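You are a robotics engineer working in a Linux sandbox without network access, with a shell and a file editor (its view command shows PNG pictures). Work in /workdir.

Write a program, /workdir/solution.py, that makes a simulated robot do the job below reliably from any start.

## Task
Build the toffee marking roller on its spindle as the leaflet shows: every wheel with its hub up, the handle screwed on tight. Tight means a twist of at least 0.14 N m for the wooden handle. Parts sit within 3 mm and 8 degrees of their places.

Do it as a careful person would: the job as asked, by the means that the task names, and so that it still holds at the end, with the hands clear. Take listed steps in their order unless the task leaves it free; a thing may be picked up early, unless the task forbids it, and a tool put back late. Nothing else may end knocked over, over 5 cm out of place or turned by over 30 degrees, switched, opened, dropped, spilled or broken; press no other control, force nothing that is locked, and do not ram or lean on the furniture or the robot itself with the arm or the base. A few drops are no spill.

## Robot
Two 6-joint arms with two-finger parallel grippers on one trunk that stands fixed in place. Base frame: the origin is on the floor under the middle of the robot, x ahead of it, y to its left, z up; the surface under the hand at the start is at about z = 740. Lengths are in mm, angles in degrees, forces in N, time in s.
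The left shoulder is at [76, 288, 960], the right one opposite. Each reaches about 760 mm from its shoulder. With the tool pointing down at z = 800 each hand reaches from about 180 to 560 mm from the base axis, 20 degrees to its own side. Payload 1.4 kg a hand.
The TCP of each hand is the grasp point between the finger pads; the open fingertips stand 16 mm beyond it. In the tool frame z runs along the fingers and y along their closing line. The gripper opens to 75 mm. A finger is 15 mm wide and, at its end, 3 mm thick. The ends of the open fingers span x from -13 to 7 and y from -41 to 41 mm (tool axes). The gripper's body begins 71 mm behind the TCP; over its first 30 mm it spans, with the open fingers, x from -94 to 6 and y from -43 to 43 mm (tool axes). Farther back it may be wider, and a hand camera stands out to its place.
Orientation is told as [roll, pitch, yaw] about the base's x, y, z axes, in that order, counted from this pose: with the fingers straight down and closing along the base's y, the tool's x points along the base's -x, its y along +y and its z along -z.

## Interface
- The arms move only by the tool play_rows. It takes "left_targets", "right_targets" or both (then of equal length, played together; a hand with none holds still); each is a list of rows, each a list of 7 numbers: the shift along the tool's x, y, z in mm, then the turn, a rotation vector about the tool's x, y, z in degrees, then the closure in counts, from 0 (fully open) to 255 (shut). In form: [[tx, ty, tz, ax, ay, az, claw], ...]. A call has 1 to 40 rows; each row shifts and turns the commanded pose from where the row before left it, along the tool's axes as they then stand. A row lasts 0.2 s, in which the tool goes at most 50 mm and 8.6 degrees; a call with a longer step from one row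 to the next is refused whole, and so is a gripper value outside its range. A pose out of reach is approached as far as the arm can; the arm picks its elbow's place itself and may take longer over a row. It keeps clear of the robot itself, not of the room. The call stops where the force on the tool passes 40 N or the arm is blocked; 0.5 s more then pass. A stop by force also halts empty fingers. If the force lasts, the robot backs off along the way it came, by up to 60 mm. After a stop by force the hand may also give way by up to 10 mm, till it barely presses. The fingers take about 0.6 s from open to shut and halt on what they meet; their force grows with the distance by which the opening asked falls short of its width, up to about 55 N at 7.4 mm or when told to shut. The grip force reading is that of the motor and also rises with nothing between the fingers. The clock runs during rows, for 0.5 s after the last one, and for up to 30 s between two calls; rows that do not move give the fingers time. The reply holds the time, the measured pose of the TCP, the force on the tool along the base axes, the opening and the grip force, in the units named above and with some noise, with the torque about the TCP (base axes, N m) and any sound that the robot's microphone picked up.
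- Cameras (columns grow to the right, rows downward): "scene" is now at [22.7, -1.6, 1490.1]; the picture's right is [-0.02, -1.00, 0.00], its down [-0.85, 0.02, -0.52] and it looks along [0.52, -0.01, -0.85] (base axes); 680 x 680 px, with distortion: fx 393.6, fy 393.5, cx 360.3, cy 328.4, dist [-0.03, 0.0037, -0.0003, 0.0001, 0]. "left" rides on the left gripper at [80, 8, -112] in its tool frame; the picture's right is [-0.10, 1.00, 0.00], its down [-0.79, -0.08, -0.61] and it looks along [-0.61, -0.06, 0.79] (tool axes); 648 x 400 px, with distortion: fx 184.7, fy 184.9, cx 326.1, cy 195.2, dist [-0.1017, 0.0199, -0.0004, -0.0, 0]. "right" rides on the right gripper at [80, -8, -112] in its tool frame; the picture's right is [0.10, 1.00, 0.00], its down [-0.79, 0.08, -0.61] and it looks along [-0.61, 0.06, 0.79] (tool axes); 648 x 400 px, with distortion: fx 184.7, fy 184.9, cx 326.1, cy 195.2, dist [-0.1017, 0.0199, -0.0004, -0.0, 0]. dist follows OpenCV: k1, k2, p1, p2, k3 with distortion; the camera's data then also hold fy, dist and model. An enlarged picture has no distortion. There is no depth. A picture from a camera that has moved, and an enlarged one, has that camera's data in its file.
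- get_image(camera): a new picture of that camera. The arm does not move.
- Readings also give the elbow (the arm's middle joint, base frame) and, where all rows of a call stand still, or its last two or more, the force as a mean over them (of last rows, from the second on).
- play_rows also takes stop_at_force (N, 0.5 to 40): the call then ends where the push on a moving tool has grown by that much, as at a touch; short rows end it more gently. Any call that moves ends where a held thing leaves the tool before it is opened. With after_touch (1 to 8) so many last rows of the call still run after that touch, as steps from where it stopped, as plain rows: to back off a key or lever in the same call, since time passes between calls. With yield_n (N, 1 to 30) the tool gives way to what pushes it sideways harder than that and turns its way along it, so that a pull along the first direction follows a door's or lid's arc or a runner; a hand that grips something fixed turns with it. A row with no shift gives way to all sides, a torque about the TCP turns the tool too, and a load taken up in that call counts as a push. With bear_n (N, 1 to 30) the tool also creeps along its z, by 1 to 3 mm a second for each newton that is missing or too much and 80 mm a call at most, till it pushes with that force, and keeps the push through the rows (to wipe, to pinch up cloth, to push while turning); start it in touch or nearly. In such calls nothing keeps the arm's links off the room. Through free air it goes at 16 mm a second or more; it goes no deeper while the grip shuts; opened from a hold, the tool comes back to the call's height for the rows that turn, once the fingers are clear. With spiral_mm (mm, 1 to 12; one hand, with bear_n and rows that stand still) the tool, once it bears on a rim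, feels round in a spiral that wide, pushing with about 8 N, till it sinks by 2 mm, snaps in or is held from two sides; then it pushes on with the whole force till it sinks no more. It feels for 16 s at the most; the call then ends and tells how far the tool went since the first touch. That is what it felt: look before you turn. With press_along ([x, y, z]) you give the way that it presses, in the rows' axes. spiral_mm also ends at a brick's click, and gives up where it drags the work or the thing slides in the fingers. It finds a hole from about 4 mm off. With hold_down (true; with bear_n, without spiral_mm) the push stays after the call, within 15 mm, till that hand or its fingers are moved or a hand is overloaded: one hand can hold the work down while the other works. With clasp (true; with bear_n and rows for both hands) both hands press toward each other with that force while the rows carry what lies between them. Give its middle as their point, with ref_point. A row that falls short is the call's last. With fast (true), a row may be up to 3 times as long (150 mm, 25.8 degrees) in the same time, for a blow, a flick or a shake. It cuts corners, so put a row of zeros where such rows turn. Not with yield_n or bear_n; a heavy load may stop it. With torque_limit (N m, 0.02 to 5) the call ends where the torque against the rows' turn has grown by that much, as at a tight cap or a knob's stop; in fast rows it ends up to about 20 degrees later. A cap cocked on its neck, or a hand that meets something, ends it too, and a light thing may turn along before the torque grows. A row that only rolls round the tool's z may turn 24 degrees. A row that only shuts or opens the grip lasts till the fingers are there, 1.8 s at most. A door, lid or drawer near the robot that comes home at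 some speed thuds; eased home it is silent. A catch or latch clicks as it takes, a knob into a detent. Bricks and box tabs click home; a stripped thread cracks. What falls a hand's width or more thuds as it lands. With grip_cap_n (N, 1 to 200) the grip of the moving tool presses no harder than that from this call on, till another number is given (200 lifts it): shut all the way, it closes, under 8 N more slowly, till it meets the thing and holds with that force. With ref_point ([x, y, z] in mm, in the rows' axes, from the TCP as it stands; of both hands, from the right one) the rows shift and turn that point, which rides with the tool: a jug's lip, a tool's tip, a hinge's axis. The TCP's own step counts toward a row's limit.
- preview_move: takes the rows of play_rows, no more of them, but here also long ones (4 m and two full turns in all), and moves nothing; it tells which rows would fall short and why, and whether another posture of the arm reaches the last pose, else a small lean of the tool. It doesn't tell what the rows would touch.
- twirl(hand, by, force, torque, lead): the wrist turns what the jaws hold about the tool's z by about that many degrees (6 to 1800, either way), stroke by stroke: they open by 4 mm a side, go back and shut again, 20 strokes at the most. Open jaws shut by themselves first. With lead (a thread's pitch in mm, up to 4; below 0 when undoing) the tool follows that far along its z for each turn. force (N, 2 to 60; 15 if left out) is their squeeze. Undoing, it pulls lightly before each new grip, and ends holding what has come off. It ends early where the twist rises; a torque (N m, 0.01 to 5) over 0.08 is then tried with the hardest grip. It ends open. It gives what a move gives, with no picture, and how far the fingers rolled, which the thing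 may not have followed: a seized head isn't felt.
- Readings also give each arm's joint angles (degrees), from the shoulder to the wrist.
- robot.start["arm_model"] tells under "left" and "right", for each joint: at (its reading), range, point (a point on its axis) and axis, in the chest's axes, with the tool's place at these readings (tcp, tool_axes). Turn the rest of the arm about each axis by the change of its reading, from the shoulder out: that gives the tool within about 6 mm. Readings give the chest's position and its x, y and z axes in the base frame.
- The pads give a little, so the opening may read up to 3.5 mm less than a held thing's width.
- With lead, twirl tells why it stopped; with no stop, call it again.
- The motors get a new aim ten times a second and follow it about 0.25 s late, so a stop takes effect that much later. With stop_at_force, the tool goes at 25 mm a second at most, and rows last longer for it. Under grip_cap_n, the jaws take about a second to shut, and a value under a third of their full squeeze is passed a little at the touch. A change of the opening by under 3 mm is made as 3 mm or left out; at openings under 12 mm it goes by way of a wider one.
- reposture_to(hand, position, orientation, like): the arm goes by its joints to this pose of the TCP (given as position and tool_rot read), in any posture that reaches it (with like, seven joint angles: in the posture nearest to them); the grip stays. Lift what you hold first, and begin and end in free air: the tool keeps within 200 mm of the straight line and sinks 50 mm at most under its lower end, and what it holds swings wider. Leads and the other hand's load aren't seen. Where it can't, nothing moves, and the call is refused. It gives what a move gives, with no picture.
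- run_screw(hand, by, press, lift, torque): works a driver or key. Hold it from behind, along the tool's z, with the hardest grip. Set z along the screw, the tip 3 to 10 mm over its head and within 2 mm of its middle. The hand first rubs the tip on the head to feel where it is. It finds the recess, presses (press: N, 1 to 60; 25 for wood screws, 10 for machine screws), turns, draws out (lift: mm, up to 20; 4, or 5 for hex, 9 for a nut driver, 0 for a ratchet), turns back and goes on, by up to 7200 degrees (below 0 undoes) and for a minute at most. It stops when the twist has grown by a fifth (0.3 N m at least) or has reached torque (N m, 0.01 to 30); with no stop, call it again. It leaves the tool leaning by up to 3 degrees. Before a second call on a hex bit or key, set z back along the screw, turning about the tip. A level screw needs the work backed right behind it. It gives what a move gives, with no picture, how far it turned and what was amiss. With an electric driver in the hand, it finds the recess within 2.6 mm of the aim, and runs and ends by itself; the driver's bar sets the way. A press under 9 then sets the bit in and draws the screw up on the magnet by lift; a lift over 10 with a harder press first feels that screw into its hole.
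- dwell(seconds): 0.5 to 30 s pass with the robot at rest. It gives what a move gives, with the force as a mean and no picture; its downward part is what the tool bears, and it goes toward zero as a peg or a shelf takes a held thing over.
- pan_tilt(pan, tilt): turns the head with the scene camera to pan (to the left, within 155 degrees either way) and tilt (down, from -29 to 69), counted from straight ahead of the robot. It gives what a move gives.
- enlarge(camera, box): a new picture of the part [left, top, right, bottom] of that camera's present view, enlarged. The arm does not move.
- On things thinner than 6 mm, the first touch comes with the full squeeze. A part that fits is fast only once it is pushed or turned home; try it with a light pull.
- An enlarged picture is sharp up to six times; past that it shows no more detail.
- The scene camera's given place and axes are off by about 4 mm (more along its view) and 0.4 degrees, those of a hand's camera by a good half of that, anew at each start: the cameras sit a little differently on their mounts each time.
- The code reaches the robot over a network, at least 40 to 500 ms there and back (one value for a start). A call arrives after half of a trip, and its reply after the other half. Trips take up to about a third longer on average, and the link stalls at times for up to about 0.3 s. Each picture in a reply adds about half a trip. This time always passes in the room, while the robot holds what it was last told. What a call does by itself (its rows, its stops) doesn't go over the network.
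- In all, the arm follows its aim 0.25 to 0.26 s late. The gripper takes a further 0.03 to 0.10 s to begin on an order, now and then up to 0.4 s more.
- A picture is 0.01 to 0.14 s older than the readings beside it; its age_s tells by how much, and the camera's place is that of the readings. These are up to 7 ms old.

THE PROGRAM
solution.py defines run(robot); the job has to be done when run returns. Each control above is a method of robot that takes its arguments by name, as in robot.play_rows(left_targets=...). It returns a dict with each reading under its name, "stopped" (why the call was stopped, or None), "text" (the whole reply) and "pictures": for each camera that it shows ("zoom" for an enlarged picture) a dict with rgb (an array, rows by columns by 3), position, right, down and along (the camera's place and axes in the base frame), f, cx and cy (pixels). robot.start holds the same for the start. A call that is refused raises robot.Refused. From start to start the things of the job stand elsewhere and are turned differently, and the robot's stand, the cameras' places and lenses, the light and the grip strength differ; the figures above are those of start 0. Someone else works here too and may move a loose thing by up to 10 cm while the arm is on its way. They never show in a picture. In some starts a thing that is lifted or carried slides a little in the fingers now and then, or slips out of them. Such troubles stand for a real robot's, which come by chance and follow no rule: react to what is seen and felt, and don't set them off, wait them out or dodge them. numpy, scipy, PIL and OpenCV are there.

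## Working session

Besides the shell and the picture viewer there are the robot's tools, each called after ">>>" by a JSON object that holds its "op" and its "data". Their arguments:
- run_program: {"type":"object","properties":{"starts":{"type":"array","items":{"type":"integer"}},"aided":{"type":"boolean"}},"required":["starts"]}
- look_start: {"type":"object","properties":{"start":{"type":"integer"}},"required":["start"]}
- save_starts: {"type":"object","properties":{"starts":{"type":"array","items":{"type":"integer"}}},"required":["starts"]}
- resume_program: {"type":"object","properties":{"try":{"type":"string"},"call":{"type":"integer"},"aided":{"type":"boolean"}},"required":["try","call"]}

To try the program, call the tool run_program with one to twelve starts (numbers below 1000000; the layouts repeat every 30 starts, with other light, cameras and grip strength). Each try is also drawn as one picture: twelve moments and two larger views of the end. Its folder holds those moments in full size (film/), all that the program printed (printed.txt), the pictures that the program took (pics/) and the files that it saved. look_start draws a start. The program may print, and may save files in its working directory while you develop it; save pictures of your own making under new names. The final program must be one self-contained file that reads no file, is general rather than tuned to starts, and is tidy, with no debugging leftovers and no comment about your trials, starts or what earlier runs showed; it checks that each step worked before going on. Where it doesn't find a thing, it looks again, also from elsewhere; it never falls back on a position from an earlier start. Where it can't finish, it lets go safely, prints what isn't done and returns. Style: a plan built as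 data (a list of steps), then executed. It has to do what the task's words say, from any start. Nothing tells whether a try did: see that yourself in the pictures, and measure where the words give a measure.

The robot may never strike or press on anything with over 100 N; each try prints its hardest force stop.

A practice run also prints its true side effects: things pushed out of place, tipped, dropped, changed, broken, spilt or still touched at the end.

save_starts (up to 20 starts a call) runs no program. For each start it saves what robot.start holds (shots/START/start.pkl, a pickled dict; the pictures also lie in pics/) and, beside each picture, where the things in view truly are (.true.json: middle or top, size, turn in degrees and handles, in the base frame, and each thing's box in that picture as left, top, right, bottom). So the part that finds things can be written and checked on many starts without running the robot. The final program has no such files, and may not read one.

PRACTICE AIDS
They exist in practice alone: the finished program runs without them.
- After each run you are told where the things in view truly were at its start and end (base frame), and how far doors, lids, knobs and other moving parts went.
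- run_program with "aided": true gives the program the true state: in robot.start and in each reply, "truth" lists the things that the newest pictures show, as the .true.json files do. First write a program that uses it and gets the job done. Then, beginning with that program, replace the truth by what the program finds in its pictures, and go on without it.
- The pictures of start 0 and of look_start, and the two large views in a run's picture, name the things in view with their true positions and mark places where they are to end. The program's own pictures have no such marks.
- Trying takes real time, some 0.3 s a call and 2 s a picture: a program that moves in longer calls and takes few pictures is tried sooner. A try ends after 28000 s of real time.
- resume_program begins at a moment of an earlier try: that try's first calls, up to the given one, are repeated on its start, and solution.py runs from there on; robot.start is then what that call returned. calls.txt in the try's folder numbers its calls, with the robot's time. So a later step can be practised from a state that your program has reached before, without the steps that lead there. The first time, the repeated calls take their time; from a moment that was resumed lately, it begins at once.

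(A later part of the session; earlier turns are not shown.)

View /tmp/m0.png

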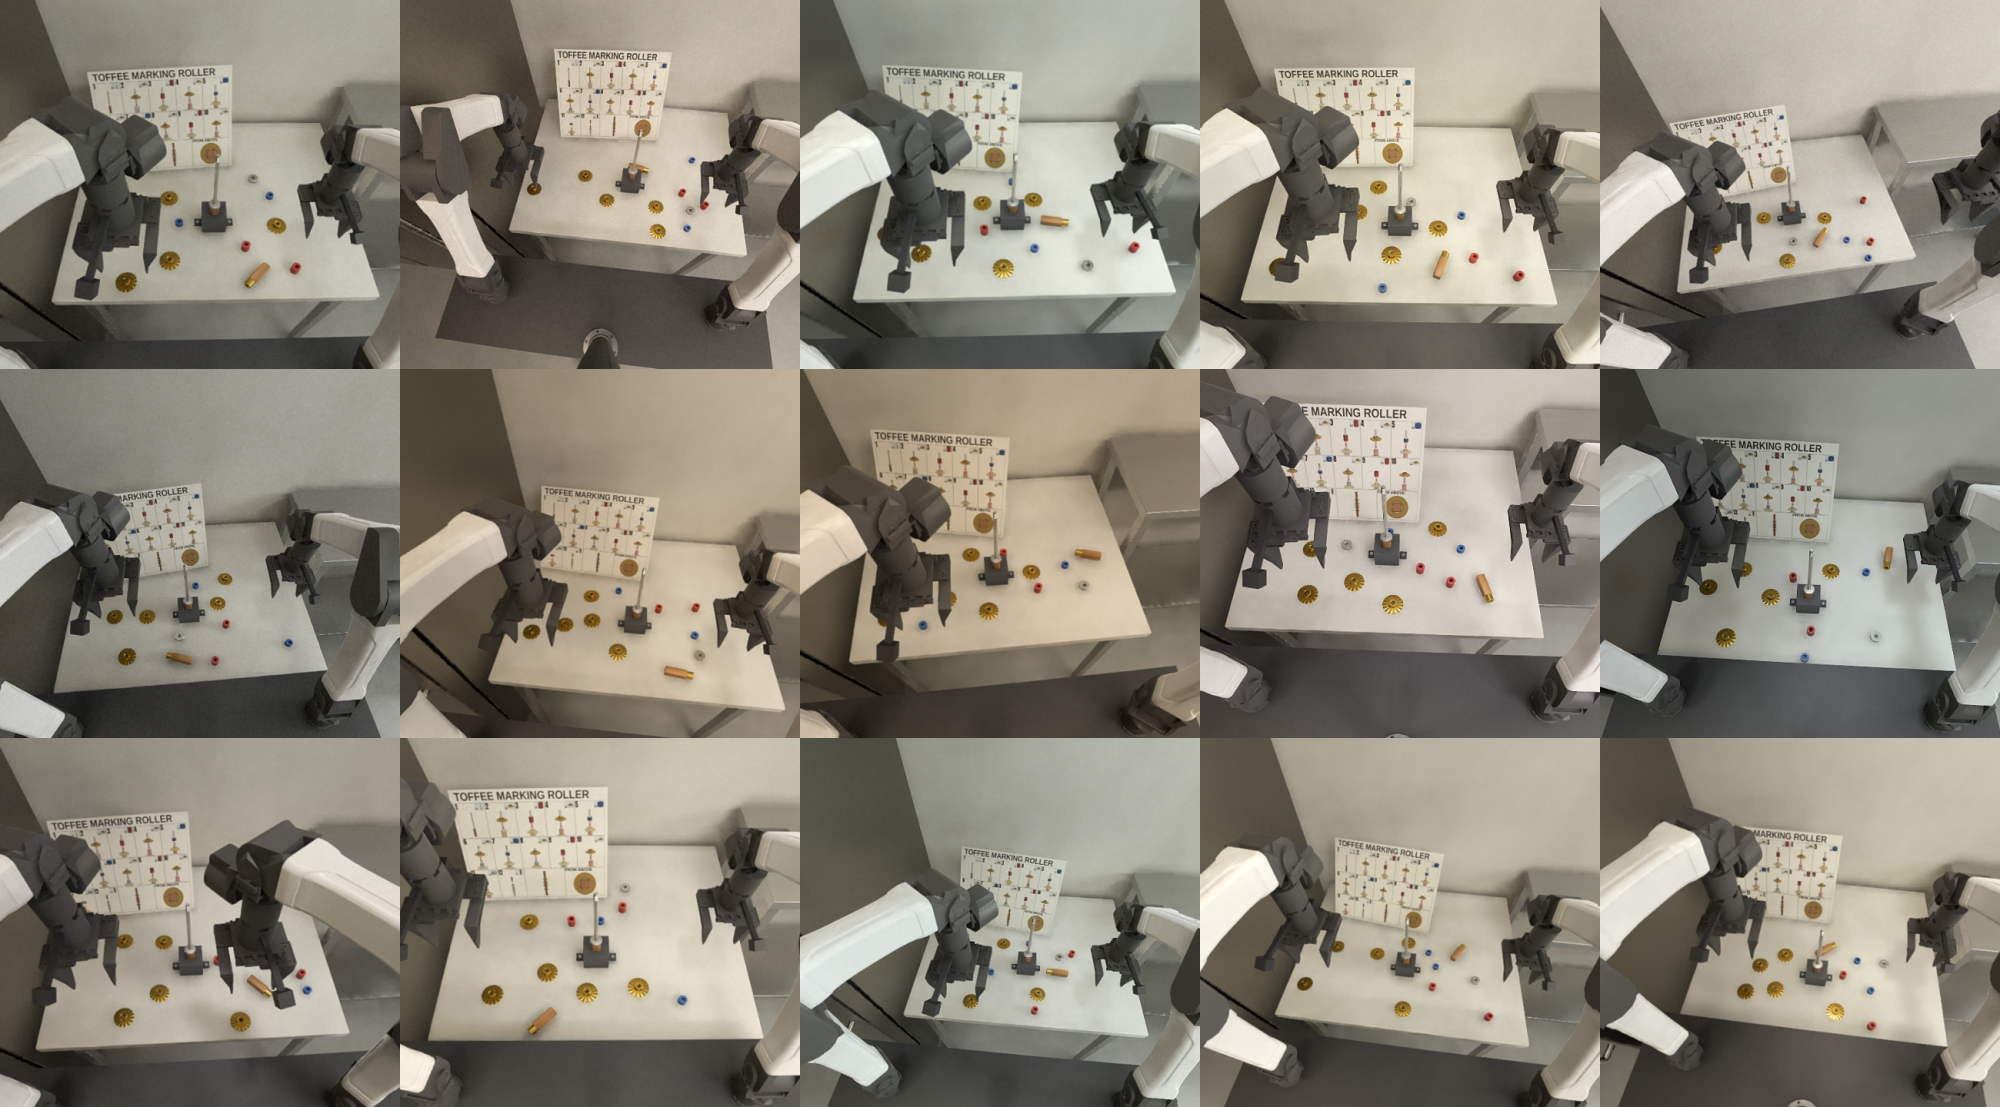

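```bash
cd /workdir; cat > solution.py <<'E'
import numpy as np, cv2
def px(cam,P):
    d=np.array(P,float)-cam['position']
    z=d@cam['along']
    return np.array([cam['cx']+cam['f']*(d@cam['right'])/z, cam['cy']+cam['f']*(d@cam['down'])/z])
def run(robot):
    r=robot.reposture_to(hand='left',position=[250,400,950],orientation=[0,0,0])
    print(r['text'])
    r=robot.get_image(camera='scene')
    cam=r['pictures']['scene']
    print(r.keys())
    tr=r['truth']
    print(tr)
    things=tr['things'] if isinstance(tr,dict) else tr
    sp=[t for t in things if 'spindle' in t['name']][0]
    c=np.array(sp['centre'])
    p=px(cam,[c[0]+250,c[1]+190,880])
    def enl(p,h):
        z=robot.enlarge(camera='scene',box=[int(p[0]-h),int(p[1]-h),int(p[0]+h),int(p[1]+h)])
        print({k:(v if k!='rgb' else v.shape) for k,v in z['pictures']['zoom'].items()})
    enl(p,110)
    for dx in(-45,45):
        for dy in (-40,30):
            enl(p+[dx,dy],56)
    enl(px(cam,[c[0],c[1],850]),56)
    for t in things:
        if 'handle' in t['name'] or 'collar' in t['name']:
            enl(px(cam,t['centre']),56)
E
```

```text
(no output)
```

>>> {"op": "run_program", "data": {"starts": [0], "aided": true}}

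```text
start 0: the program ran to its end; ended at 3 s after 10 calls; force stops 0; side effects: none; picture: runs/004_start0/film.png
truly, at the start (base frame, mm): brass marking wheel middle [404.0, 76.0, 747.0], turned -44.0 degrees; long red spacer middle [369.0, -265.0, 753.0], turned -95.0 degrees; brass marking wheel middle [341.0, 189.0, 747.0], turned 127.0 degrees; short blue spacer middle [625.0, -231.0, 747.0], turned -19.0 degrees; brass marking wheel middle [516.0, -238.0, 747.0], turned -44.0 degrees; short blue spacer middle [527.0, 52.0, 747.0], turned -118.0 degrees; brass marking wheel middle [565.0, 231.0, 747.0], turned 149.0 degrees; long red spacer middle [440.0, -137.0, 753.0], turned -33.0 degrees; brass marking wheel middle [624.0, 86.0, 747.0], turned 55.0 degrees; steel collar middle [699.0, -186.0, 745.0], turned -147.0 degrees; wooden handle middle [351.0, -159.0, 752.0], turned 133.0 degrees; roller spindle middle [530.0, -50.0, 881.0], turned -90.0 degrees
truly, at the end (base frame, mm): brass marking wheel middle [404.0, 76.0, 747.0], turned -44.0 degrees; long red spacer middle [369.0, -265.0, 753.0], turned -95.0 degrees; brass marking wheel middle [341.0, 189.0, 747.0], turned 127.0 degrees; short blue spacer middle [625.0, -231.0, 747.0], turned -19.0 degrees; brass marking wheel middle [516.0, -238.0, 747.0], turned -44.0 degrees; short blue spacer middle [527.0, 52.0, 747.0], turned -118.0 degrees; brass marking wheel middle [565.0, 231.0, 747.0], turned 149.0 degrees; long red spacer middle [440.0, -137.0, 753.0], turned -33.0 degrees; brass marking wheel middle [624.0, 86.0, 747.0], turned 55.0 degrees; steel collar middle [699.0, -186.0, 745.0], turned -147.0 degrees; wooden handle middle [351.0, -159.0, 752.0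], turned 133.0 degrees; roller spindle middle [530.0, -50.0, 881.0], turned -90.0 degrees; setting fridge door middle [238.0, 754.0, 998.0], turned to 0.0 degrees (shut 0.0, open 100.0)
truly, parts that move: setting fridge door turns from 0 (shut) to 100 (open) degrees: 0 at the start, 0 to 0 on the way, 0 at the end
4.0, 24.0, 82.0], 'yaw': 133.0, 'tilt': 90, 'foot_top_z': [740.0, 764.0]}, {'name': 'roller spindle', 'centre': [530.0, -50.0, 881.0], 'size': [32.0, 32.0, 258.0], 'yaw': -90.0, 'tilt': 0, 'foot_top_z': [752.0, 1010.0]}, {'name': 'setting fridge door', 'centre': [238.0, 754.0, 998.0], 'handles': [[165.0, 470.0, 1100.0]], 'moves': 'turns', 'axis': [0.0, 0.0, -1.0], 'pivot': [222.0, 1088.0, 0.0], 'now': 0.0, 'shut_open': [0.0, 100.0]}]
{'position': array([  22.9,   -3.6, 1490.1]), 'right': array([-0.0242, -0.9997, -0.0014]), 'down': array([-0.854 ,  0.0214, -0.5199]), 'along': array([ 0.5197, -0.0114, -0.8542]), 'f': 1192.9, 'cx': 557.1, 'cy': 775.2, 'age_s': 0.046, 'rgb': (680, 680, 3)}
{'position': array([  22.9,   -3.5, 1490.1]), 'right': array([-0.0242, -0.9997, -0.0014]), 'down': array([-0.854 ,  0.0214, -0.5199]), 'along': array([ 0.5197, -0.0114, -0.8542]), 'f': 2320.8, 'cx': 1028.6, 'cy': 1422.2, 'age_s': 0.025, 'rgb': (680, 680, 3)}
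{'position': array([  22.9,   -3.5, 1490.1]), 'right': array([-0.0242, -0.9997, -0.0014]), 'down': array([-0.854 ,  0.0214, -0.5199]), 'along': array([ 0.5198, -0.0114, -0.8542]), 'f': 2351.9, 'cx': 1034.9, 'cy': 1011.1, 'age_s': 0.028, 'rgb': (680, 680, 3)}
{'position': array([  22.9,   -3.5, 1490.1]), 'right': array([-0.0242, -0.9997, -0.0014]), 'down': array([-0.854 ,  0.0214, -0.5199]), 'along': array([ 0.5198, -0.0114, -0.8542]), 'f': 2339.0, 'cx': 492.2, 'cy': 1427.5, 'age_s': 0.044, 'rgb': (680, 680, 3)}
{'position': array([  22.9,   -3.5, 1490.1]), 'right': array([-0.0242, -0.9997, -0.0013]), 'down': array([-0.854 ,  0.0214, -0.5199]), 'along': array([ 0.5198, -0.0114, -0.8542]), 'f': 2366.8, 'cx': 493.2, 'cy': 1013.4, 'age_s': 0.046, 'rgb': (680, 680, 3)}
{'position': array([  22.9,   -3.5, 1490.1]), 'right': array([-0.0242, -0.9997, -0.0013]), 'down': array([-0.854 ,  0.0214, -0.5199]), 'along': array([ 0.5198, -0.0114, -0.8542]), 'f': 2381.9, 'cx': 238.5, 'cy': 639.8, 'age_s': 0.039, 'rgb': (680, 680, 3)}
{'position': array([  22.9,   -3.5, 1490.1]), 'right': array([-0.0242, -0.9997, -0.0013]), 'down': array([-0.854 ,  0.0214, -0.5199]), 'along': array([ 0.5198, -0.0114, -0.8542]), 'f': 2372.5, 'cx': -58.2, 'cy': 809.0, 'age_s': 0.018, 'rgb': (680, 680, 3)}
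{'position': array([  22.9,   -3.5, 1490.1]), 'right': array([-0.0242, -0.9997, -0.0013]), 'down': array([-0.854 ,  0.0214, -0.5199]), 'along': array([ 0.5198, -0.0114, -0.8542]), 'f': 2374.4, 'cx': -100.7, 'cy': 45.0, 'age_s': 0.021, 'rgb': (680, 680, 3)}
```

```bash
cd /workdir; ls -R runs/004_start0; cat runs/004_start0/calls.txt; head -c 1800 runs/004_start0/printed.txt
```

```text
runs/004_start0:
calls.txt
film
film.png
pics
printed.txt
solution.py

runs/004_start0/film:
00_0s.png
01_0s.png
02_0s.png
03_2s.png
04_2s.png
05_2s.png
06_2s.png
07_2s.png
08_2s.png
09_3s.png
10_3s.png
11_3s.png

runs/004_start0/pics:
000_left.json
000_left.png
000_right.json
000_right.png
000_scene.json
000_scene.png
002_scene.json
002_scene.png
003_zoom.json
003_zoom.png
004_zoom.json
004_zoom.png
005_zoom.json
005_zoom.png
006_zoom.json
006_zoom.png
007_zoom.json
007_zoom.png
008_zoom.json
008_zoom.png
009_zoom.json
009_zoom.png
010_zoom.json
010_zoom.png
1 1.5 s reposture_to
2 1.6 s get_image
3 1.7 s enlarge
4 1.9 s enlarge
5 2.1 s enlarge
6 2.2 s enlarge
7 2.4 s enlarge
8 2.6 s enlarge
9 2.8 s enlarge
10 2.9 s enlarge
time: 1.5
left_position: [267.6, 347.2, 969.3]
left_tool_rot: [-7.9, -3.8, -0.6]
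left_ft_force: [6.5, -27.4, 15.3]
left_ft_torque: [2.52, -0.12, -0.11]
left_width: 72.6
left_finger_force: 0.1
left_joint angles: [-16.2, -4.9, 0.0, 111.5, 72.1, 81.3, -17.0]
left_elbow: [57.0, 298.9, 1223.0]
right_position: [398.2, -303.5, 883.3]
right_tool_rot: [-0.6, -0.6, 0.7]
right_ft_force: [-0.9, 1.2, 0.0]
right_ft_torque: [-0.03, 0.02, 0.02]
right_width: 75.0
right_finger_force: 0.0
right_joint angles: [-0.2, 26.6, 0.0, 93.8, 59.0, 90.6, -0.9]
right_elbow: [198.0, -300.0, 1195.9]
the left forearm leant on something, up to 14 N
chest position: [0.1, -1.1, 959.8]
chest axes: [[1.0, 0.0, -0.0002], [0.0, 1.0, 0.0014], [0.0002, -0.0014, 1.0]]
head pan, tilt: [-1.4, 58.7]
dict_keys(['stopped', 'text', 'taken', 'truth', 'pictures'])
[{'name': 'brass marking wheel', 'centre': [404.0, 76.0, 747.0], 'size': [58.0, 55.0, 14.0], 'yaw': -44.0, 'tilt': 0, 'foot_top_z': [740.0, 754.0]}, {'name': 'long red spacer', 'centre': [369.0, -265.0, 753.0], 'size': [24.0, 23.0, 26.0], 'yaw': -95.0, 'tilt': 0, 'foot_top_z': [740.0, 766.0]}, {'name': 'brass marking wheel', 'centre': [341.0, 189.0, 747.0], 'size': [58.0, 55.0, 14.0], 'yaw': 127.0, 'tilt': 0, 'foot_top_z': [740.0, 754.0]}, {'name': 'short blue spacer', 'centre': [625.0, -231.0, 747.0], 'size': [24.0, 23.0, 14.0], 'yaw': -19.0, 'tilt': 0, 'foot_top_z': [740.0, 754.0]}, {'name': 'brass marking wheel', 'centre': [516.0, -238.0, 747.0], 'size': [58.0, 55.0, 14.0], 'yaw': -44.0, 'tilt': 0, 'foot_top_z': [740.0, 754.0]}, {'name': 'short blue spacer', 'centre': [527.0, 52.0, 747.0], 'size': [24.0, 23.0, 14.0], 'yaw': -118.0, 'tilt': 0, 'foot_top_z': [740.0, 754.0]}, {'name': 'brass marking wheel', 'centre': [565.0, 231.0, 747.0], 'size': [58.0, 55.0, 
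```

View /workdir/runs/004_start0/film.png

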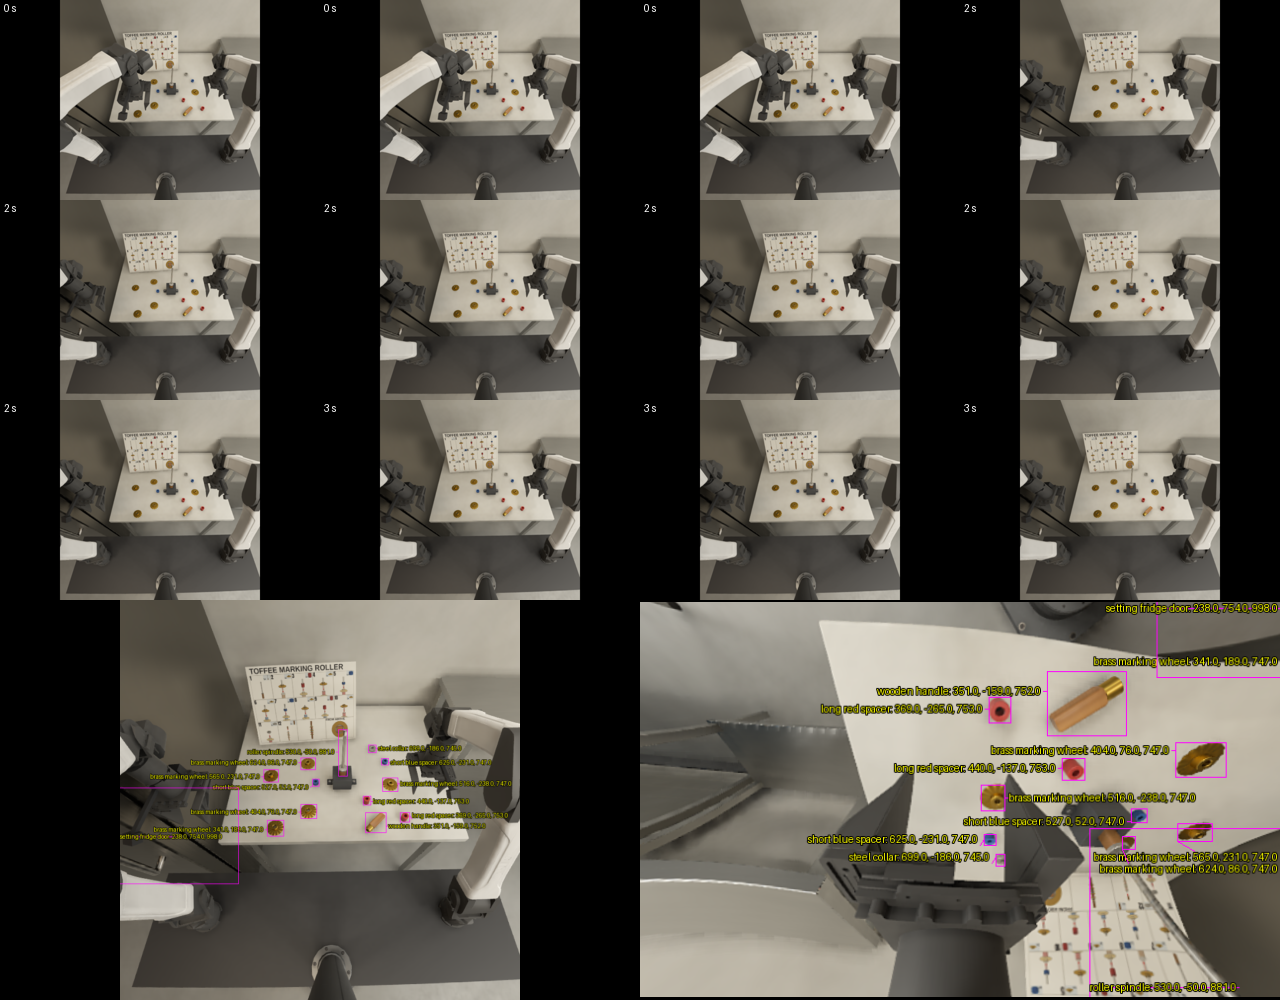

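View /workdir/runs/004_start0/pics/003_zoom.png

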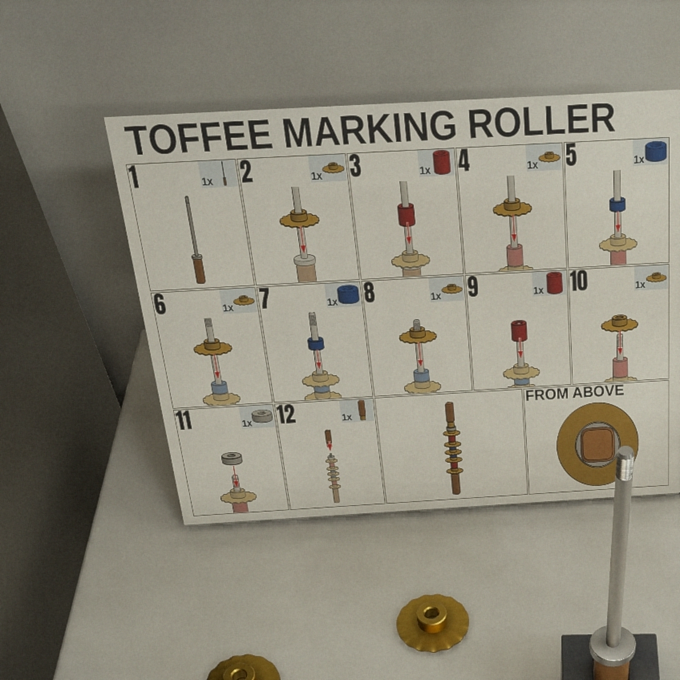

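```bash
cd /workdir/runs/004_start0/pics; python3 -c "
import cv2,numpy as np
r=lambda i:cv2.imread(f'{i:03d}_zoom.png')
cv2.imwrite('/tmp/a.png',np.vstack([np.hstack([r(4),r(6)]),np.hstack([r(5),r(7)])]))
cv2.imwrite('/tmp/b.png',np.hstack([r(8),r(9),r(10)]))
"
```

```text
(no output)
```

View /tmp/a.png

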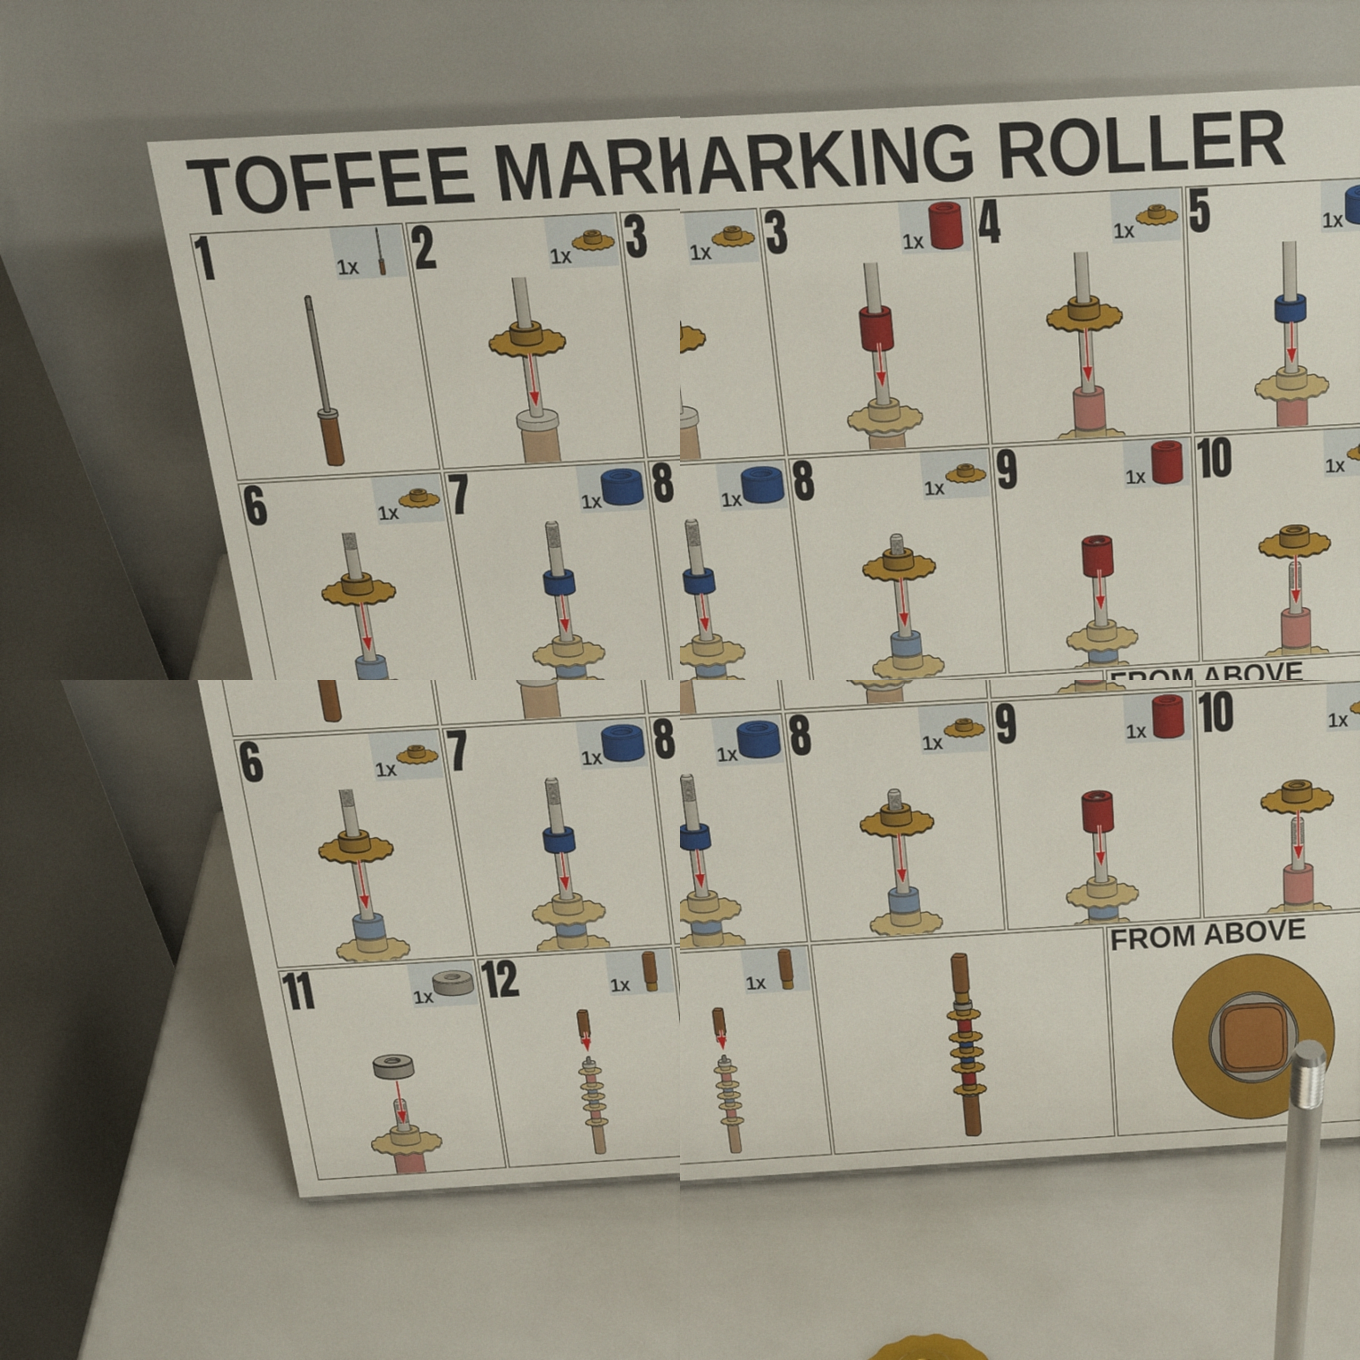

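View /tmp/b.png

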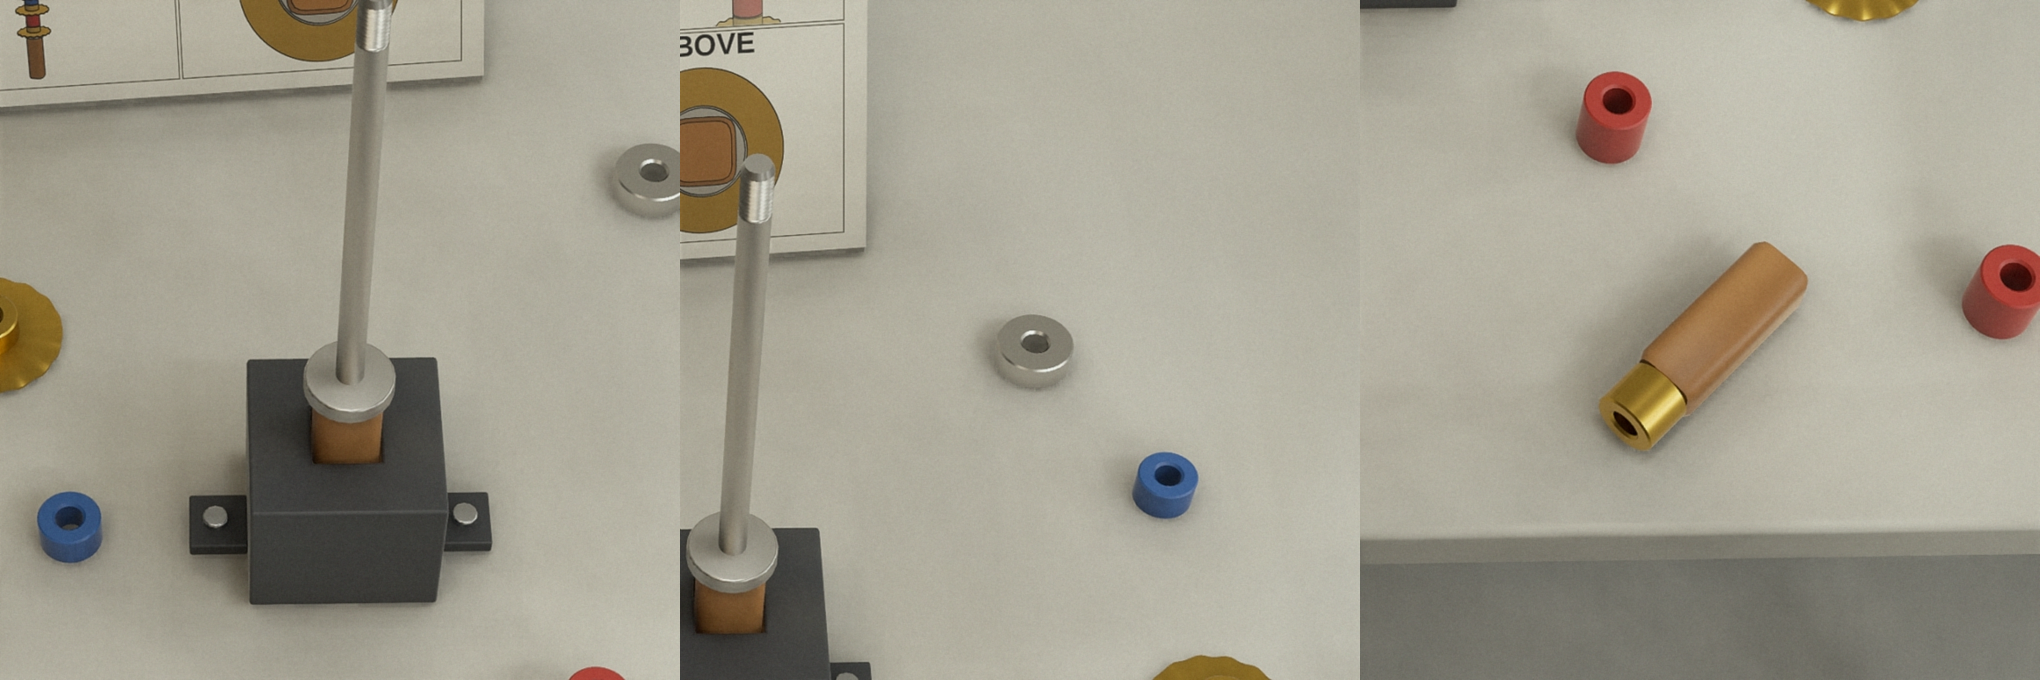

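```bash
mkdir -p /workdir/dev; cd /workdir/dev; cat > kin0.py <<'E'
import numpy as np, pickle
from scipy.spatial.transform import Rotation as Rot
def fk_model(m,q):
    R=np.eye(3);t=np.zeros(3);pts=[]
    for a,p,q0,qq in zip(m['axis'],m['point'],m['at'],q):
        a=np.array(a);p=np.array(p)
        pts.append((R@p+t,R@a))
        if np.linalg.norm(a)<.5: continue
        Ri=Rot.from_rotvec(a/np.linalg.norm(a)*np.radians(qq-q0)).as_matrix()
        t=t+R@(p-Ri@p);R=R@Ri
    return R@np.array(m['tcp'])+t, R@np.array(m['tool_axes']).T,pts
if __name__=='__main__':
    np.set_printoptions(precision=2,suppress=True)
    for i in (0,1,4,10):
        s=pickle.load(open(f'../shots/{i}/start.pkl','rb'))
        for h in('left','right'):
            p,R,pts=fk_model(s['arm_model'][h],[0,0,0,90,90,90,0])
            print(i,h,p,R.round(3).tolist())
            print('   ',[ (a.round(1).tolist(),b.round(3).tolist()) for a,b in pts])
E
python3 kin0.py; grep -l fridge ../shots/*/pics/*.true.json | wc -l; python3 - <<'E'
import json,glob,numpy as np
rel={}
for i in range(30):
    th={}
    for f in glob.glob(f'/workdir/shots/{i}/pics/*.true.json'):
        for t in json.load(open(f))['things']: th[(t['name'],tuple(t['centre']))]=t
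    sp=[t for t in th.values() if 'spindle' in t['name']]
    if not sp: print(i,'no spindle');continue
    c=np.array(sp[0]['centre'])
    for t in th.values(): rel.setdefault(t['name'],[]).append(np.r_[np.array(t['centre'])-c,t['centre'][:2],t.get('tilt',0),np.hypot(*(np.array(t['centre'])-c)[:2])])
for k,v in rel.items():
    v=np.array(v);print(k,len(v),v.min(0),v.max(0))
E
```

```text
0 left [280.94 300.02  83.77] [[-1.0, -0.0, 0.0], [-0.0, 1.0, -0.0], [-0.0, -0.0, -1.0]]
    [([60.0, 300.0, -40.9], [0.0, 0.0, -1.0]), ([80.0, 300.0, -0.0], [-0.0, 1.0, 0.0]), ([80.0, 300.0, -0.0], [0.0, 0.0, 0.0]), ([80.0, 300.0, 264.0], [-0.0, 1.0, 0.0]), ([325.0, 300.0, 324.0], [-0.0, 1.0, -0.0]), ([364.5, 300.1, 250.0], [1.0, 0.0, 0.0]), ([325.0, 300.1, 214.7], [-0.0, 0.0, 1.0])]
0 right [ 281.02 -299.96   83.68] [[-1.0, 0.0, -0.0], [0.0, 1.0, 0.0], [0.0, 0.0, -1.0]]
    [([60.0, -300.0, -40.9], [0.0, 0.0, 1.0]), ([80.0, -299.9, 0.0], [-0.0, 1.0, 0.0]), ([80.0, -299.9, 0.0], [0.0, 0.0, 0.0]), ([80.0, -300.0, 264.0], [-0.0, 1.0, 0.0]), ([325.0, -300.0, 324.0], [-0.0, 1.0, 0.0]), ([364.5, -300.0, 250.0], [-1.0, -0.0, 0.0]), ([325.0, -299.9, 214.7], [-0.0, 0.0, -1.0])]
1 left [280.96 299.96  83.72] [[-1.0, 0.0, 0.0], [0.0, 1.0, 0.0], [-0.0, 0.0, -1.0]]
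    [([60.0, 300.0, -40.9], [0.0, 0.0, -1.0]), ([80.0, 300.0, 0.0], [0.0, 1.0, 0.0]), ([80.0, 300.0, 0.0], [0.0, 0.0, 0.0]), ([80.0, 299.9, 264.0], [0.0, 1.0, -0.0]), ([325.0, 300.0, 324.0], [0.0, 1.0, -0.0]), ([364.5, 300.0, 250.0], [1.0, -0.0, 0.0]), ([325.0, 300.0, 214.7], [-0.0, -0.0, 1.0])]
1 right [ 281.02 -299.98   83.65] [[-1.0, 0.0, 0.0], [-0.0, 1.0, -0.0], [-0.0, 0.0, -1.0]]
    [([60.0, -300.0, -40.9], [0.0, 0.0, 1.0]), ([80.0, -300.0, 0.0], [-0.0, 1.0, 0.0]), ([80.0, -300.0, 0.0], [0.0, 0.0, 0.0]), ([80.0, -299.9, 264.0], [-0.0, 1.0, 0.0]), ([325.0, -299.9, 324.0], [-0.0, 1.0, 0.0]), ([364.6, -300.0, 250.0], [-1.0, -0.0, -0.0]), ([325.0, -300.0, 214.7], [0.0, -0.0, -1.0])]
4 left [280.95 299.98  83.71] [[-1.0, -0.0, -0.0], [-0.0, 1.0, -0.0], [0.0, -0.0, -1.0]]
    [([60.0, 300.0, -40.9], [0.0, 0.0, -1.0]), ([80.0, 300.0, 0.0], [0.0, 1.0, 0.0]), ([80.0, 300.0, 0.0], [0.0, 0.0, 0.0]), ([80.0, 299.9, 264.0], [0.0, 1.0, 0.0]), ([325.0, 299.9, 324.1], [0.0, 1.0, -0.0]), ([364.5, 300.0, 250.0], [1.0, -0.0, -0.0]), ([325.0, 300.1, 214.7], [0.0, 0.0, 1.0])]
4 right [ 281.   -299.93   83.66] [[-1.0, -0.0, 0.0], [-0.0, 1.0, 0.0], [0.0, 0.0, -1.0]]
    [([60.0, -300.0, -40.9], [0.0, 0.0, 1.0]), ([80.0, -300.0, 0.0], [0.0, 1.0, 0.0]), ([80.0, -300.0, 0.0], [0.0, 0.0, 0.0]), ([80.0, -299.9, 264.0], [0.0, 1.0, 0.0]), ([324.9, -300.0, 324.0], [0.0, 1.0, -0.0]), ([364.5, -300.0, 250.0], [-1.0, 0.0, 0.0]), ([325.0, -300.0, 214.7], [0.0, 0.0, -1.0])]
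10 left [281.08 300.01  83.7 ] [[-1.0, 0.0, 0.0], [0.0, 1.0, 0.0], [-0.0, 0.0, -1.0]]
    [([60.0, 300.0, -40.9], [0.0, 0.0, -1.0]), ([80.0, 299.9, 0.0], [0.0, 1.0, 0.0]), ([80.0, 299.9, 0.0], [0.0, 0.0, 0.0]), ([80.0, 300.0, 264.0], [0.0, 1.0, -0.0]), ([325.0, 299.9, 324.0], [0.0, 1.0, 0.0]), ([364.5, 300.0, 250.0], [1.0, -0.0, 0.0]), ([325.1, 300.0, 214.7], [-0.0, -0.0, 1.0])]
10 right [ 281.04 -300.03   83.7 ] [[-1.0, -0.0, -0.0], [-0.0, 1.0, -0.0], [0.0, 0.0, -1.0]]
    [([60.0, -300.0, -40.9], [0.0, 0.0, 1.0]), ([80.0, -300.0, 0.0], [-0.0, 1.0, 0.0]), ([80.0, -300.0, 0.0], [0.0, 0.0, 0.0]), ([80.0, -300.0, 264.0], [-0.0, 1.0, 0.0]), ([325.0, -300.0, 324.0], [-0.0, 1.0, -0.0]), ([364.5, -300.0, 250.0], [-1.0, -0.0, -0.0]), ([325.0, -300.0, 214.7], [-0.0, -0.0, -1.0])]
0
29 no spindle
brass marking wheel 145 [-202.         -188.         -134.          228.         -238.
    0.          101.01980004] [ 161.         374.        -134.         646.         412.
    0.         378.9300727]
long red spacer 58 [-187.         -342.         -128.          223.         -392.
    0.           80.50465825] [ 176.          138.         -128.          753.          164.
    0.          370.74114959]
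short blue spacer 56 [-222.         -339.         -134.          205.         -339.
    0.           76.05918748] [ 177.          226.         -134.          681.          176.
    0.          355.18586684]
steel collar 29 [-173.        -269.        -136.         242.        -319.
    0.          94.5409964] [ 255.          124.         -136.          708.          174.
    0.          279.45124798]
wooden handle 29 [-198.         -357.         -129.          238.         -359.
   90.           81.93289938] [ 179.          138.         -129.          678.          138.
   90.          368.41552627]
roller spindle 29 [   0.    0.    0.  380. -100.    0.    0.] [  0.   0.   0. 580.  50.   0.   0.]
```

```bash
cd /workdir/dev; cat > kin.py <<'E'
import numpy as np, math
from scipy.spatial.transform import Rotation as Rot
SIDE={'left':1,'right':-1}
DOWN=np.diag([-1.,1.,-1.])
def Rz(a): a=math.radians(a);c,s=math.cos(a),math.sin(a);return np.array([[c,-s,0],[s,c,0],[0,0,1.]])
def Ry(a): a=math.radians(a);c,s=math.cos(a),math.sin(a);return np.array([[c,0,s],[0,1.,0],[-s,0,c]])
def Rx(a): a=math.radians(a);c,s=math.cos(a),math.sin(a);return np.array([[1.,0,0],[0,c,-s],[0,s,c]])
def tool(az,tilt): return Rz(az)@Ry(-tilt)@DOWN
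def rpy2R(r): return Rz(r[2])@Ry(r[1])@Rx(r[0])@DOWN
L1=264.;L2=math.hypot(245,60);A2=math.degrees(math.atan2(60,245))
LO=np.array([-148,-88,2,-88,2,-118.]);HI=np.array([173,118,175,88,178,118.])
def fk(hand,q):
    m=-SIDE[hand]
    R=Rz(m*q[0]);p=np.array([60,300.*SIDE[hand],960])+R@[20,0,0];P=[p]
    R=R@Ry(q[1]);p=p+R@[0,0,264];P.append(p)
    R=R@Ry(q[2]-90);p=p+R@[245,0,60];P.append(p)
    R=R@Ry(q[3]-90);p=p+R@[0,0,-74];P.append(p)
    R=R@Rx(-m*(q[4]-90))@Rz(-m*q[5]);p=p+R@[-44,0,-166.3]
    return p,R@DOWN,P
def ik(hand,p,R):
    m=-SIDE[hand]
    w=p+R@[-44,0,-166.3]-[60,300.*SIDE[hand],960]
    az=math.degrees(math.atan2(w[1],w[0]))
    Rl=Rz(-az)@R@DOWN
    z=-Rl[:,2]
    pitch=math.degrees(math.atan2(-z[0],-z[2]))
    M=Ry(-pitch)@Rl
    a=math.degrees(math.atan2(-M[1,2],M[2,2]));b=math.degrees(math.atan2(-M[0,1],M[0,0]))
    r=math.hypot(w[0],w[1])-20+74*math.sin(math.radians(pitch));h=w[2]+74*math.cos(math.radians(pitch))
    d=math.hypot(r,h)
    if d>L1+L2 or d<20: return None
    bend=math.degrees(math.acos((d*d-L1*L1-L2*L2)/(2*L1*L2)))
    q2=math.degrees(math.atan2(r,h))-math.degrees(math.atan2(L2*math.sin(math.radians(bend)),L1+L2*math.cos(math.radians(bend))))
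    q3=bend+A2
    return np.array([m*az,q2,q3,pitch+180-q2-q3,90-m*a,-m*b])
def margin(q):
    if q is None: return -99
    return min((q-LO).min(),(HI-q).min(),q[2]-A2)
if __name__=='__main__':
    import pickle
    np.set_printoptions(precision=1,suppress=True,linewidth=200)
    for i in (0,4,10,29):
        s=pickle.load(open(f'../shots/{i}/start.pkl','rb'))
        for h in('left','right'):
            q=np.delete(s[h+'_joint angles'],2)
            p,R,P=fk(h,q)
            print(p-s[h+'_position'],np.degrees(Rot.from_matrix(R@rpy2R(s[h+'_tool_rot']).T).as_rotvec()),ik(h,p,R)-q)
    for sp in [(380,0),(430,50),(480,0),(530,-50),(480,50),(580,-100),(580,0)]:
      for h in ('right','left'):
        az0=math.degrees(math.atan2(sp[1]-300*SIDE[h],sp[0]-60))
        out=[]
        for da in (-60,-45,-30,-15,0,15,30,45,60):
            ok=[t for t in range(-90,120) if margin(ik(h,np.array([*sp,1035.]),tool(az0+da,t)))>15]
            out.append((min(ok),max(ok)) if ok else None)
        print(sp,h,round(az0),out)
E
python3 kin.py
```

```text
[ 0.1 -0.3 -0.1] [-0.1 -0.  -0. ] [-0. -0.  0.  0.  0.  0.]
[ 0.2 -0.2 -0.2] [-0.  0. -0.] [-0. -0. -0.  0.  0. -0.]
[-0.1 -0.3  0.1] [-0.1  0.  -0. ] [0. 0. 0. 0. 0. 0.]
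[ 0.2 -0.2 -0. ] [-0.1 -0.  -0. ] [-0.  0. -0.  0.  0. -0.]
[-0.4  0.1 -0.4] [0.1 0.1 0. ] [-0. -0.  0. -0.  0.  0.]
[0.  0.1 0.1] [-0. -0. -0.] [ 0. -0.  0.  0.  0.  0.]
[-0.2  0.3 -0.1] [0.  0.1 0. ] [-0. -0.  0. -0.  0. -0.]
[-0.  -0.   0.1] [-0.  -0.1 -0.1] [ 0. -0.  0. -0.  0.  0.]
(380, 0) right 43 [(43, 76), (31, 96), (26, 98), (24, 100), (23, 100), (24, 100), (26, 98), (31, 96), (43, 76)]
(380, 0) left -43 [(43, 76), (31, 96), (26, 98), (24, 100), (23, 100), (24, 100), (26, 98), (31, 96), (43, 76)]
(430, 50) right 43 [(53, 78), (40, 98), (34, 100), (31, 101), (31, 101), (31, 101), (34, 100), (40, 98), (53, 78)]
(430, 50) left -34 [(44, 76), (31, 96), (27, 98), (24, 100), (24, 100), (24, 100), (27, 98), (31, 96), (44, 76)]
(480, 0) right 36 [(55, 78), (41, 99), (35, 101), (32, 101), (31, 102), (32, 101), (35, 101), (41, 99), (55, 78)]
(480, 0) left -36 [(55, 78), (41, 99), (35, 101), (32, 101), (31, 102), (32, 101), (35, 101), (41, 99), (55, 78)]
(530, -50) right 28 [(58, 79), (44, 100), (38, 101), (35, 102), (34, 102), (35, 102), (38, 101), (44, 100), (58, 79)]
(530, -50) left -37 [(73, 81), (57, 103), (50, 105), (46, 105), (45, 105), (46, 105), (50, 105), (57, 103), (73, 81)]
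(480, 50) right 40 [(61, 80), (47, 100), (41, 102), (38, 103), (37, 103), (38, 103), (41, 102), (47, 100), (61, 80)]
(480, 50) left -31 [(50, 77), (37, 98), (31, 100), (29, 101), (28, 101), (29, 101), (31, 100), (37, 98), (50, 77)]
(580, -100) right 21 [(65, 80), (50, 101), (43, 103), (40, 103), (39, 104), (40, 103), (43, 103), (50, 101), (65, 80)]
(580, -100) left -38 [(98, 101), (75, 110), (66, 111), (61, 112), (59, 112), (61, 112), (66, 111), (75, 110), (98, 101)]
(580, 0) right 30 [(76, 100), (61, 104), (53, 106), (49, 106), (48, 106), (49, 106), (53, 106), (61, 104), (76, 100)]
(580, 0) left -30 [(76, 100), (61, 104), (53, 106), (49, 106), (48, 106), (49, 106), (53, 106), (61, 104), (76, 100)]
```

```bash
cd /workdir/dev; cat > build.sh <<'E'
#!/bin/bash
# usage: build.sh a.py b.py ... -> solution.py (drops __main__ blocks and local imports)
python3 - "$@" <<'P'
import sys,re
out=''
for f in sys.argv[1:]:
    s=open('/workdir/dev/'+f).read()
    s=s.split("if __name__==")[0]
    s=re.sub(r'(?m)^from (kin|mv|cam|vis) import \*\n','',s)
    out+=s+'\n'
open('/workdir/solution.py','w').write(out)
P
E
chmod +x build.sh
cat > mv.py <<'E'
from kin import *
import pickle, time, cv2
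np.set_printoptions(precision=1,suppress=True,linewidth=200)
def rv(R): return np.degrees(Rot.from_matrix(R).as_rotvec())
def vr(v): return Rot.from_rotvec(np.radians(v)).as_matrix()
class Bot:
    def __init__(s,robot):
        s.r=robot;s.last=robot.start;s.claw={'left':0,'right':0};s.log=[]
    def call(s,name,**k):
        r=getattr(s.r,name)(**k)
        if 'left_position' in r: s.last=r
        s.log.append((name,k,{a:b for a,b in r.items() if a!='pictures'},{c:{a:b for a,b in p.items() if a!='rgb'} for c,p in r.get('pictures',{}).items()}))
        return r
    def save(s): pickle.dump(s.log,open('log.pkl','wb'))
    def pose(s,h): return np.array(s.last[h+'_position']),rpy2R(s.last[h+'_tool_rot'])
    def rows(s,h,p0,R0,p,R,step=30,dstep=6,n=None):
        w=rv(R0.T@R);n=n or max(1,int(np.ceil(max(np.linalg.norm(p-p0)/step,np.linalg.norm(w)/dstep))))
        return [[*((R0@vr(w*i/n)).T@(p-p0)/n).tolist(),*(w/n).tolist(),s.claw[h]] for i in range(n)]
    def go(s,h,p,R,step=30,**k):
        p0,R0=s.pose(h)
        r=s.call('play_rows',**{h+'_targets':s.rows(h,p0,R0,np.array(p,float),R,step)},**k)
        p1,R1=s.pose(h)
        print('go',h,np.array(p),'err',p1-p,rv(R1@R.T),r['stopped'],'F',r[h+'_ft_force'],r['time'],list(r['pictures']))
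        return r
    def shift(s,h,d,n=1,still=0,**k):
        p0,R0=s.pose(h)
        r=s.call('play_rows',**{h+'_targets':s.rows(h,p0,R0,p0+d,R0,n=n)+[[0]*6+[s.claw[h]]]*still},**k)
        p1,R1=s.pose(h)
        print('shift',h,np.array(d),'got',p1-p0,rv(R1@R0.T),r['stopped'],'F',r[h+'_ft_force'],r['time'],'p',p1)
        return r
    def grip(s,h,c,**k):
        s.claw[h]=c
        r=s.call('play_rows',**{h+'_targets':[[0]*6+[c]]},**k)
        print('grip',h,c,r[h+'_width'],r[h+'_finger_force'],r['time'])
        return r
def px(cam,P):
    d=np.array(P,float)-cam['position']
    x,y=(d@cam['right'])/(d@cam['along']),(d@cam['down'])/(d@cam['along'])
    if 'dist' in cam:
        k=cam['dist'];r2=x*x+y*y;g=1+k[0]*r2+k[1]*r2*r2;x,y=x*g,y*g
    return np.array([cam['cx']+cam['f']*x, cam['cy']+cam['f']*y])
E
cat > e1.py <<'E'
from mv import *
def run(robot):
    b=Bot(robot)
    for pan,tilt in((60,30),(-60,45)):
        r=b.call('pan_tilt',pan=pan,tilt=tilt);print(r['text'],list(r['pictures']))
        r=b.call('get_image',camera='scene');print([t for t in r['truth'] if 'fridge' in t['name']])
    b.call('pan_tilt',pan=0,tilt=50)
    r=b.call('preview_move',right_targets=[[0,0,0,0,0,0,0],[-500,0,0,0,0,0,0]]);print(r)
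    r=b.go('right',[430,-170,950],tool(0,45));print(r['text'])
    r=b.go('left',[420,130,950],tool(-80,60))
    r=b.go('left',[400,0,950],tool(-90,60))
    r=b.call('get_image',camera='left');cam=r['pictures']['left']
    p=px(cam,[360,-170,1000]);print(p)
    b.call('enlarge',camera='left',box=[int(p[0]-130),int(max(0,p[1]-130)),int(p[0]+130),int(min(400,p[1]+130))])
    b.call('get_image',camera='scene')
    b.call('get_image',camera='right')
    for ax in range(3):
        for d in (1,1,1,1,2,2,-1,-1,-1,-1,-2,-2):
            b.shift('right',np.eye(3)[ax]*d)
    b.save()
E
./build.sh kin.py mv.py e1.py
```

```text
(no output)
```

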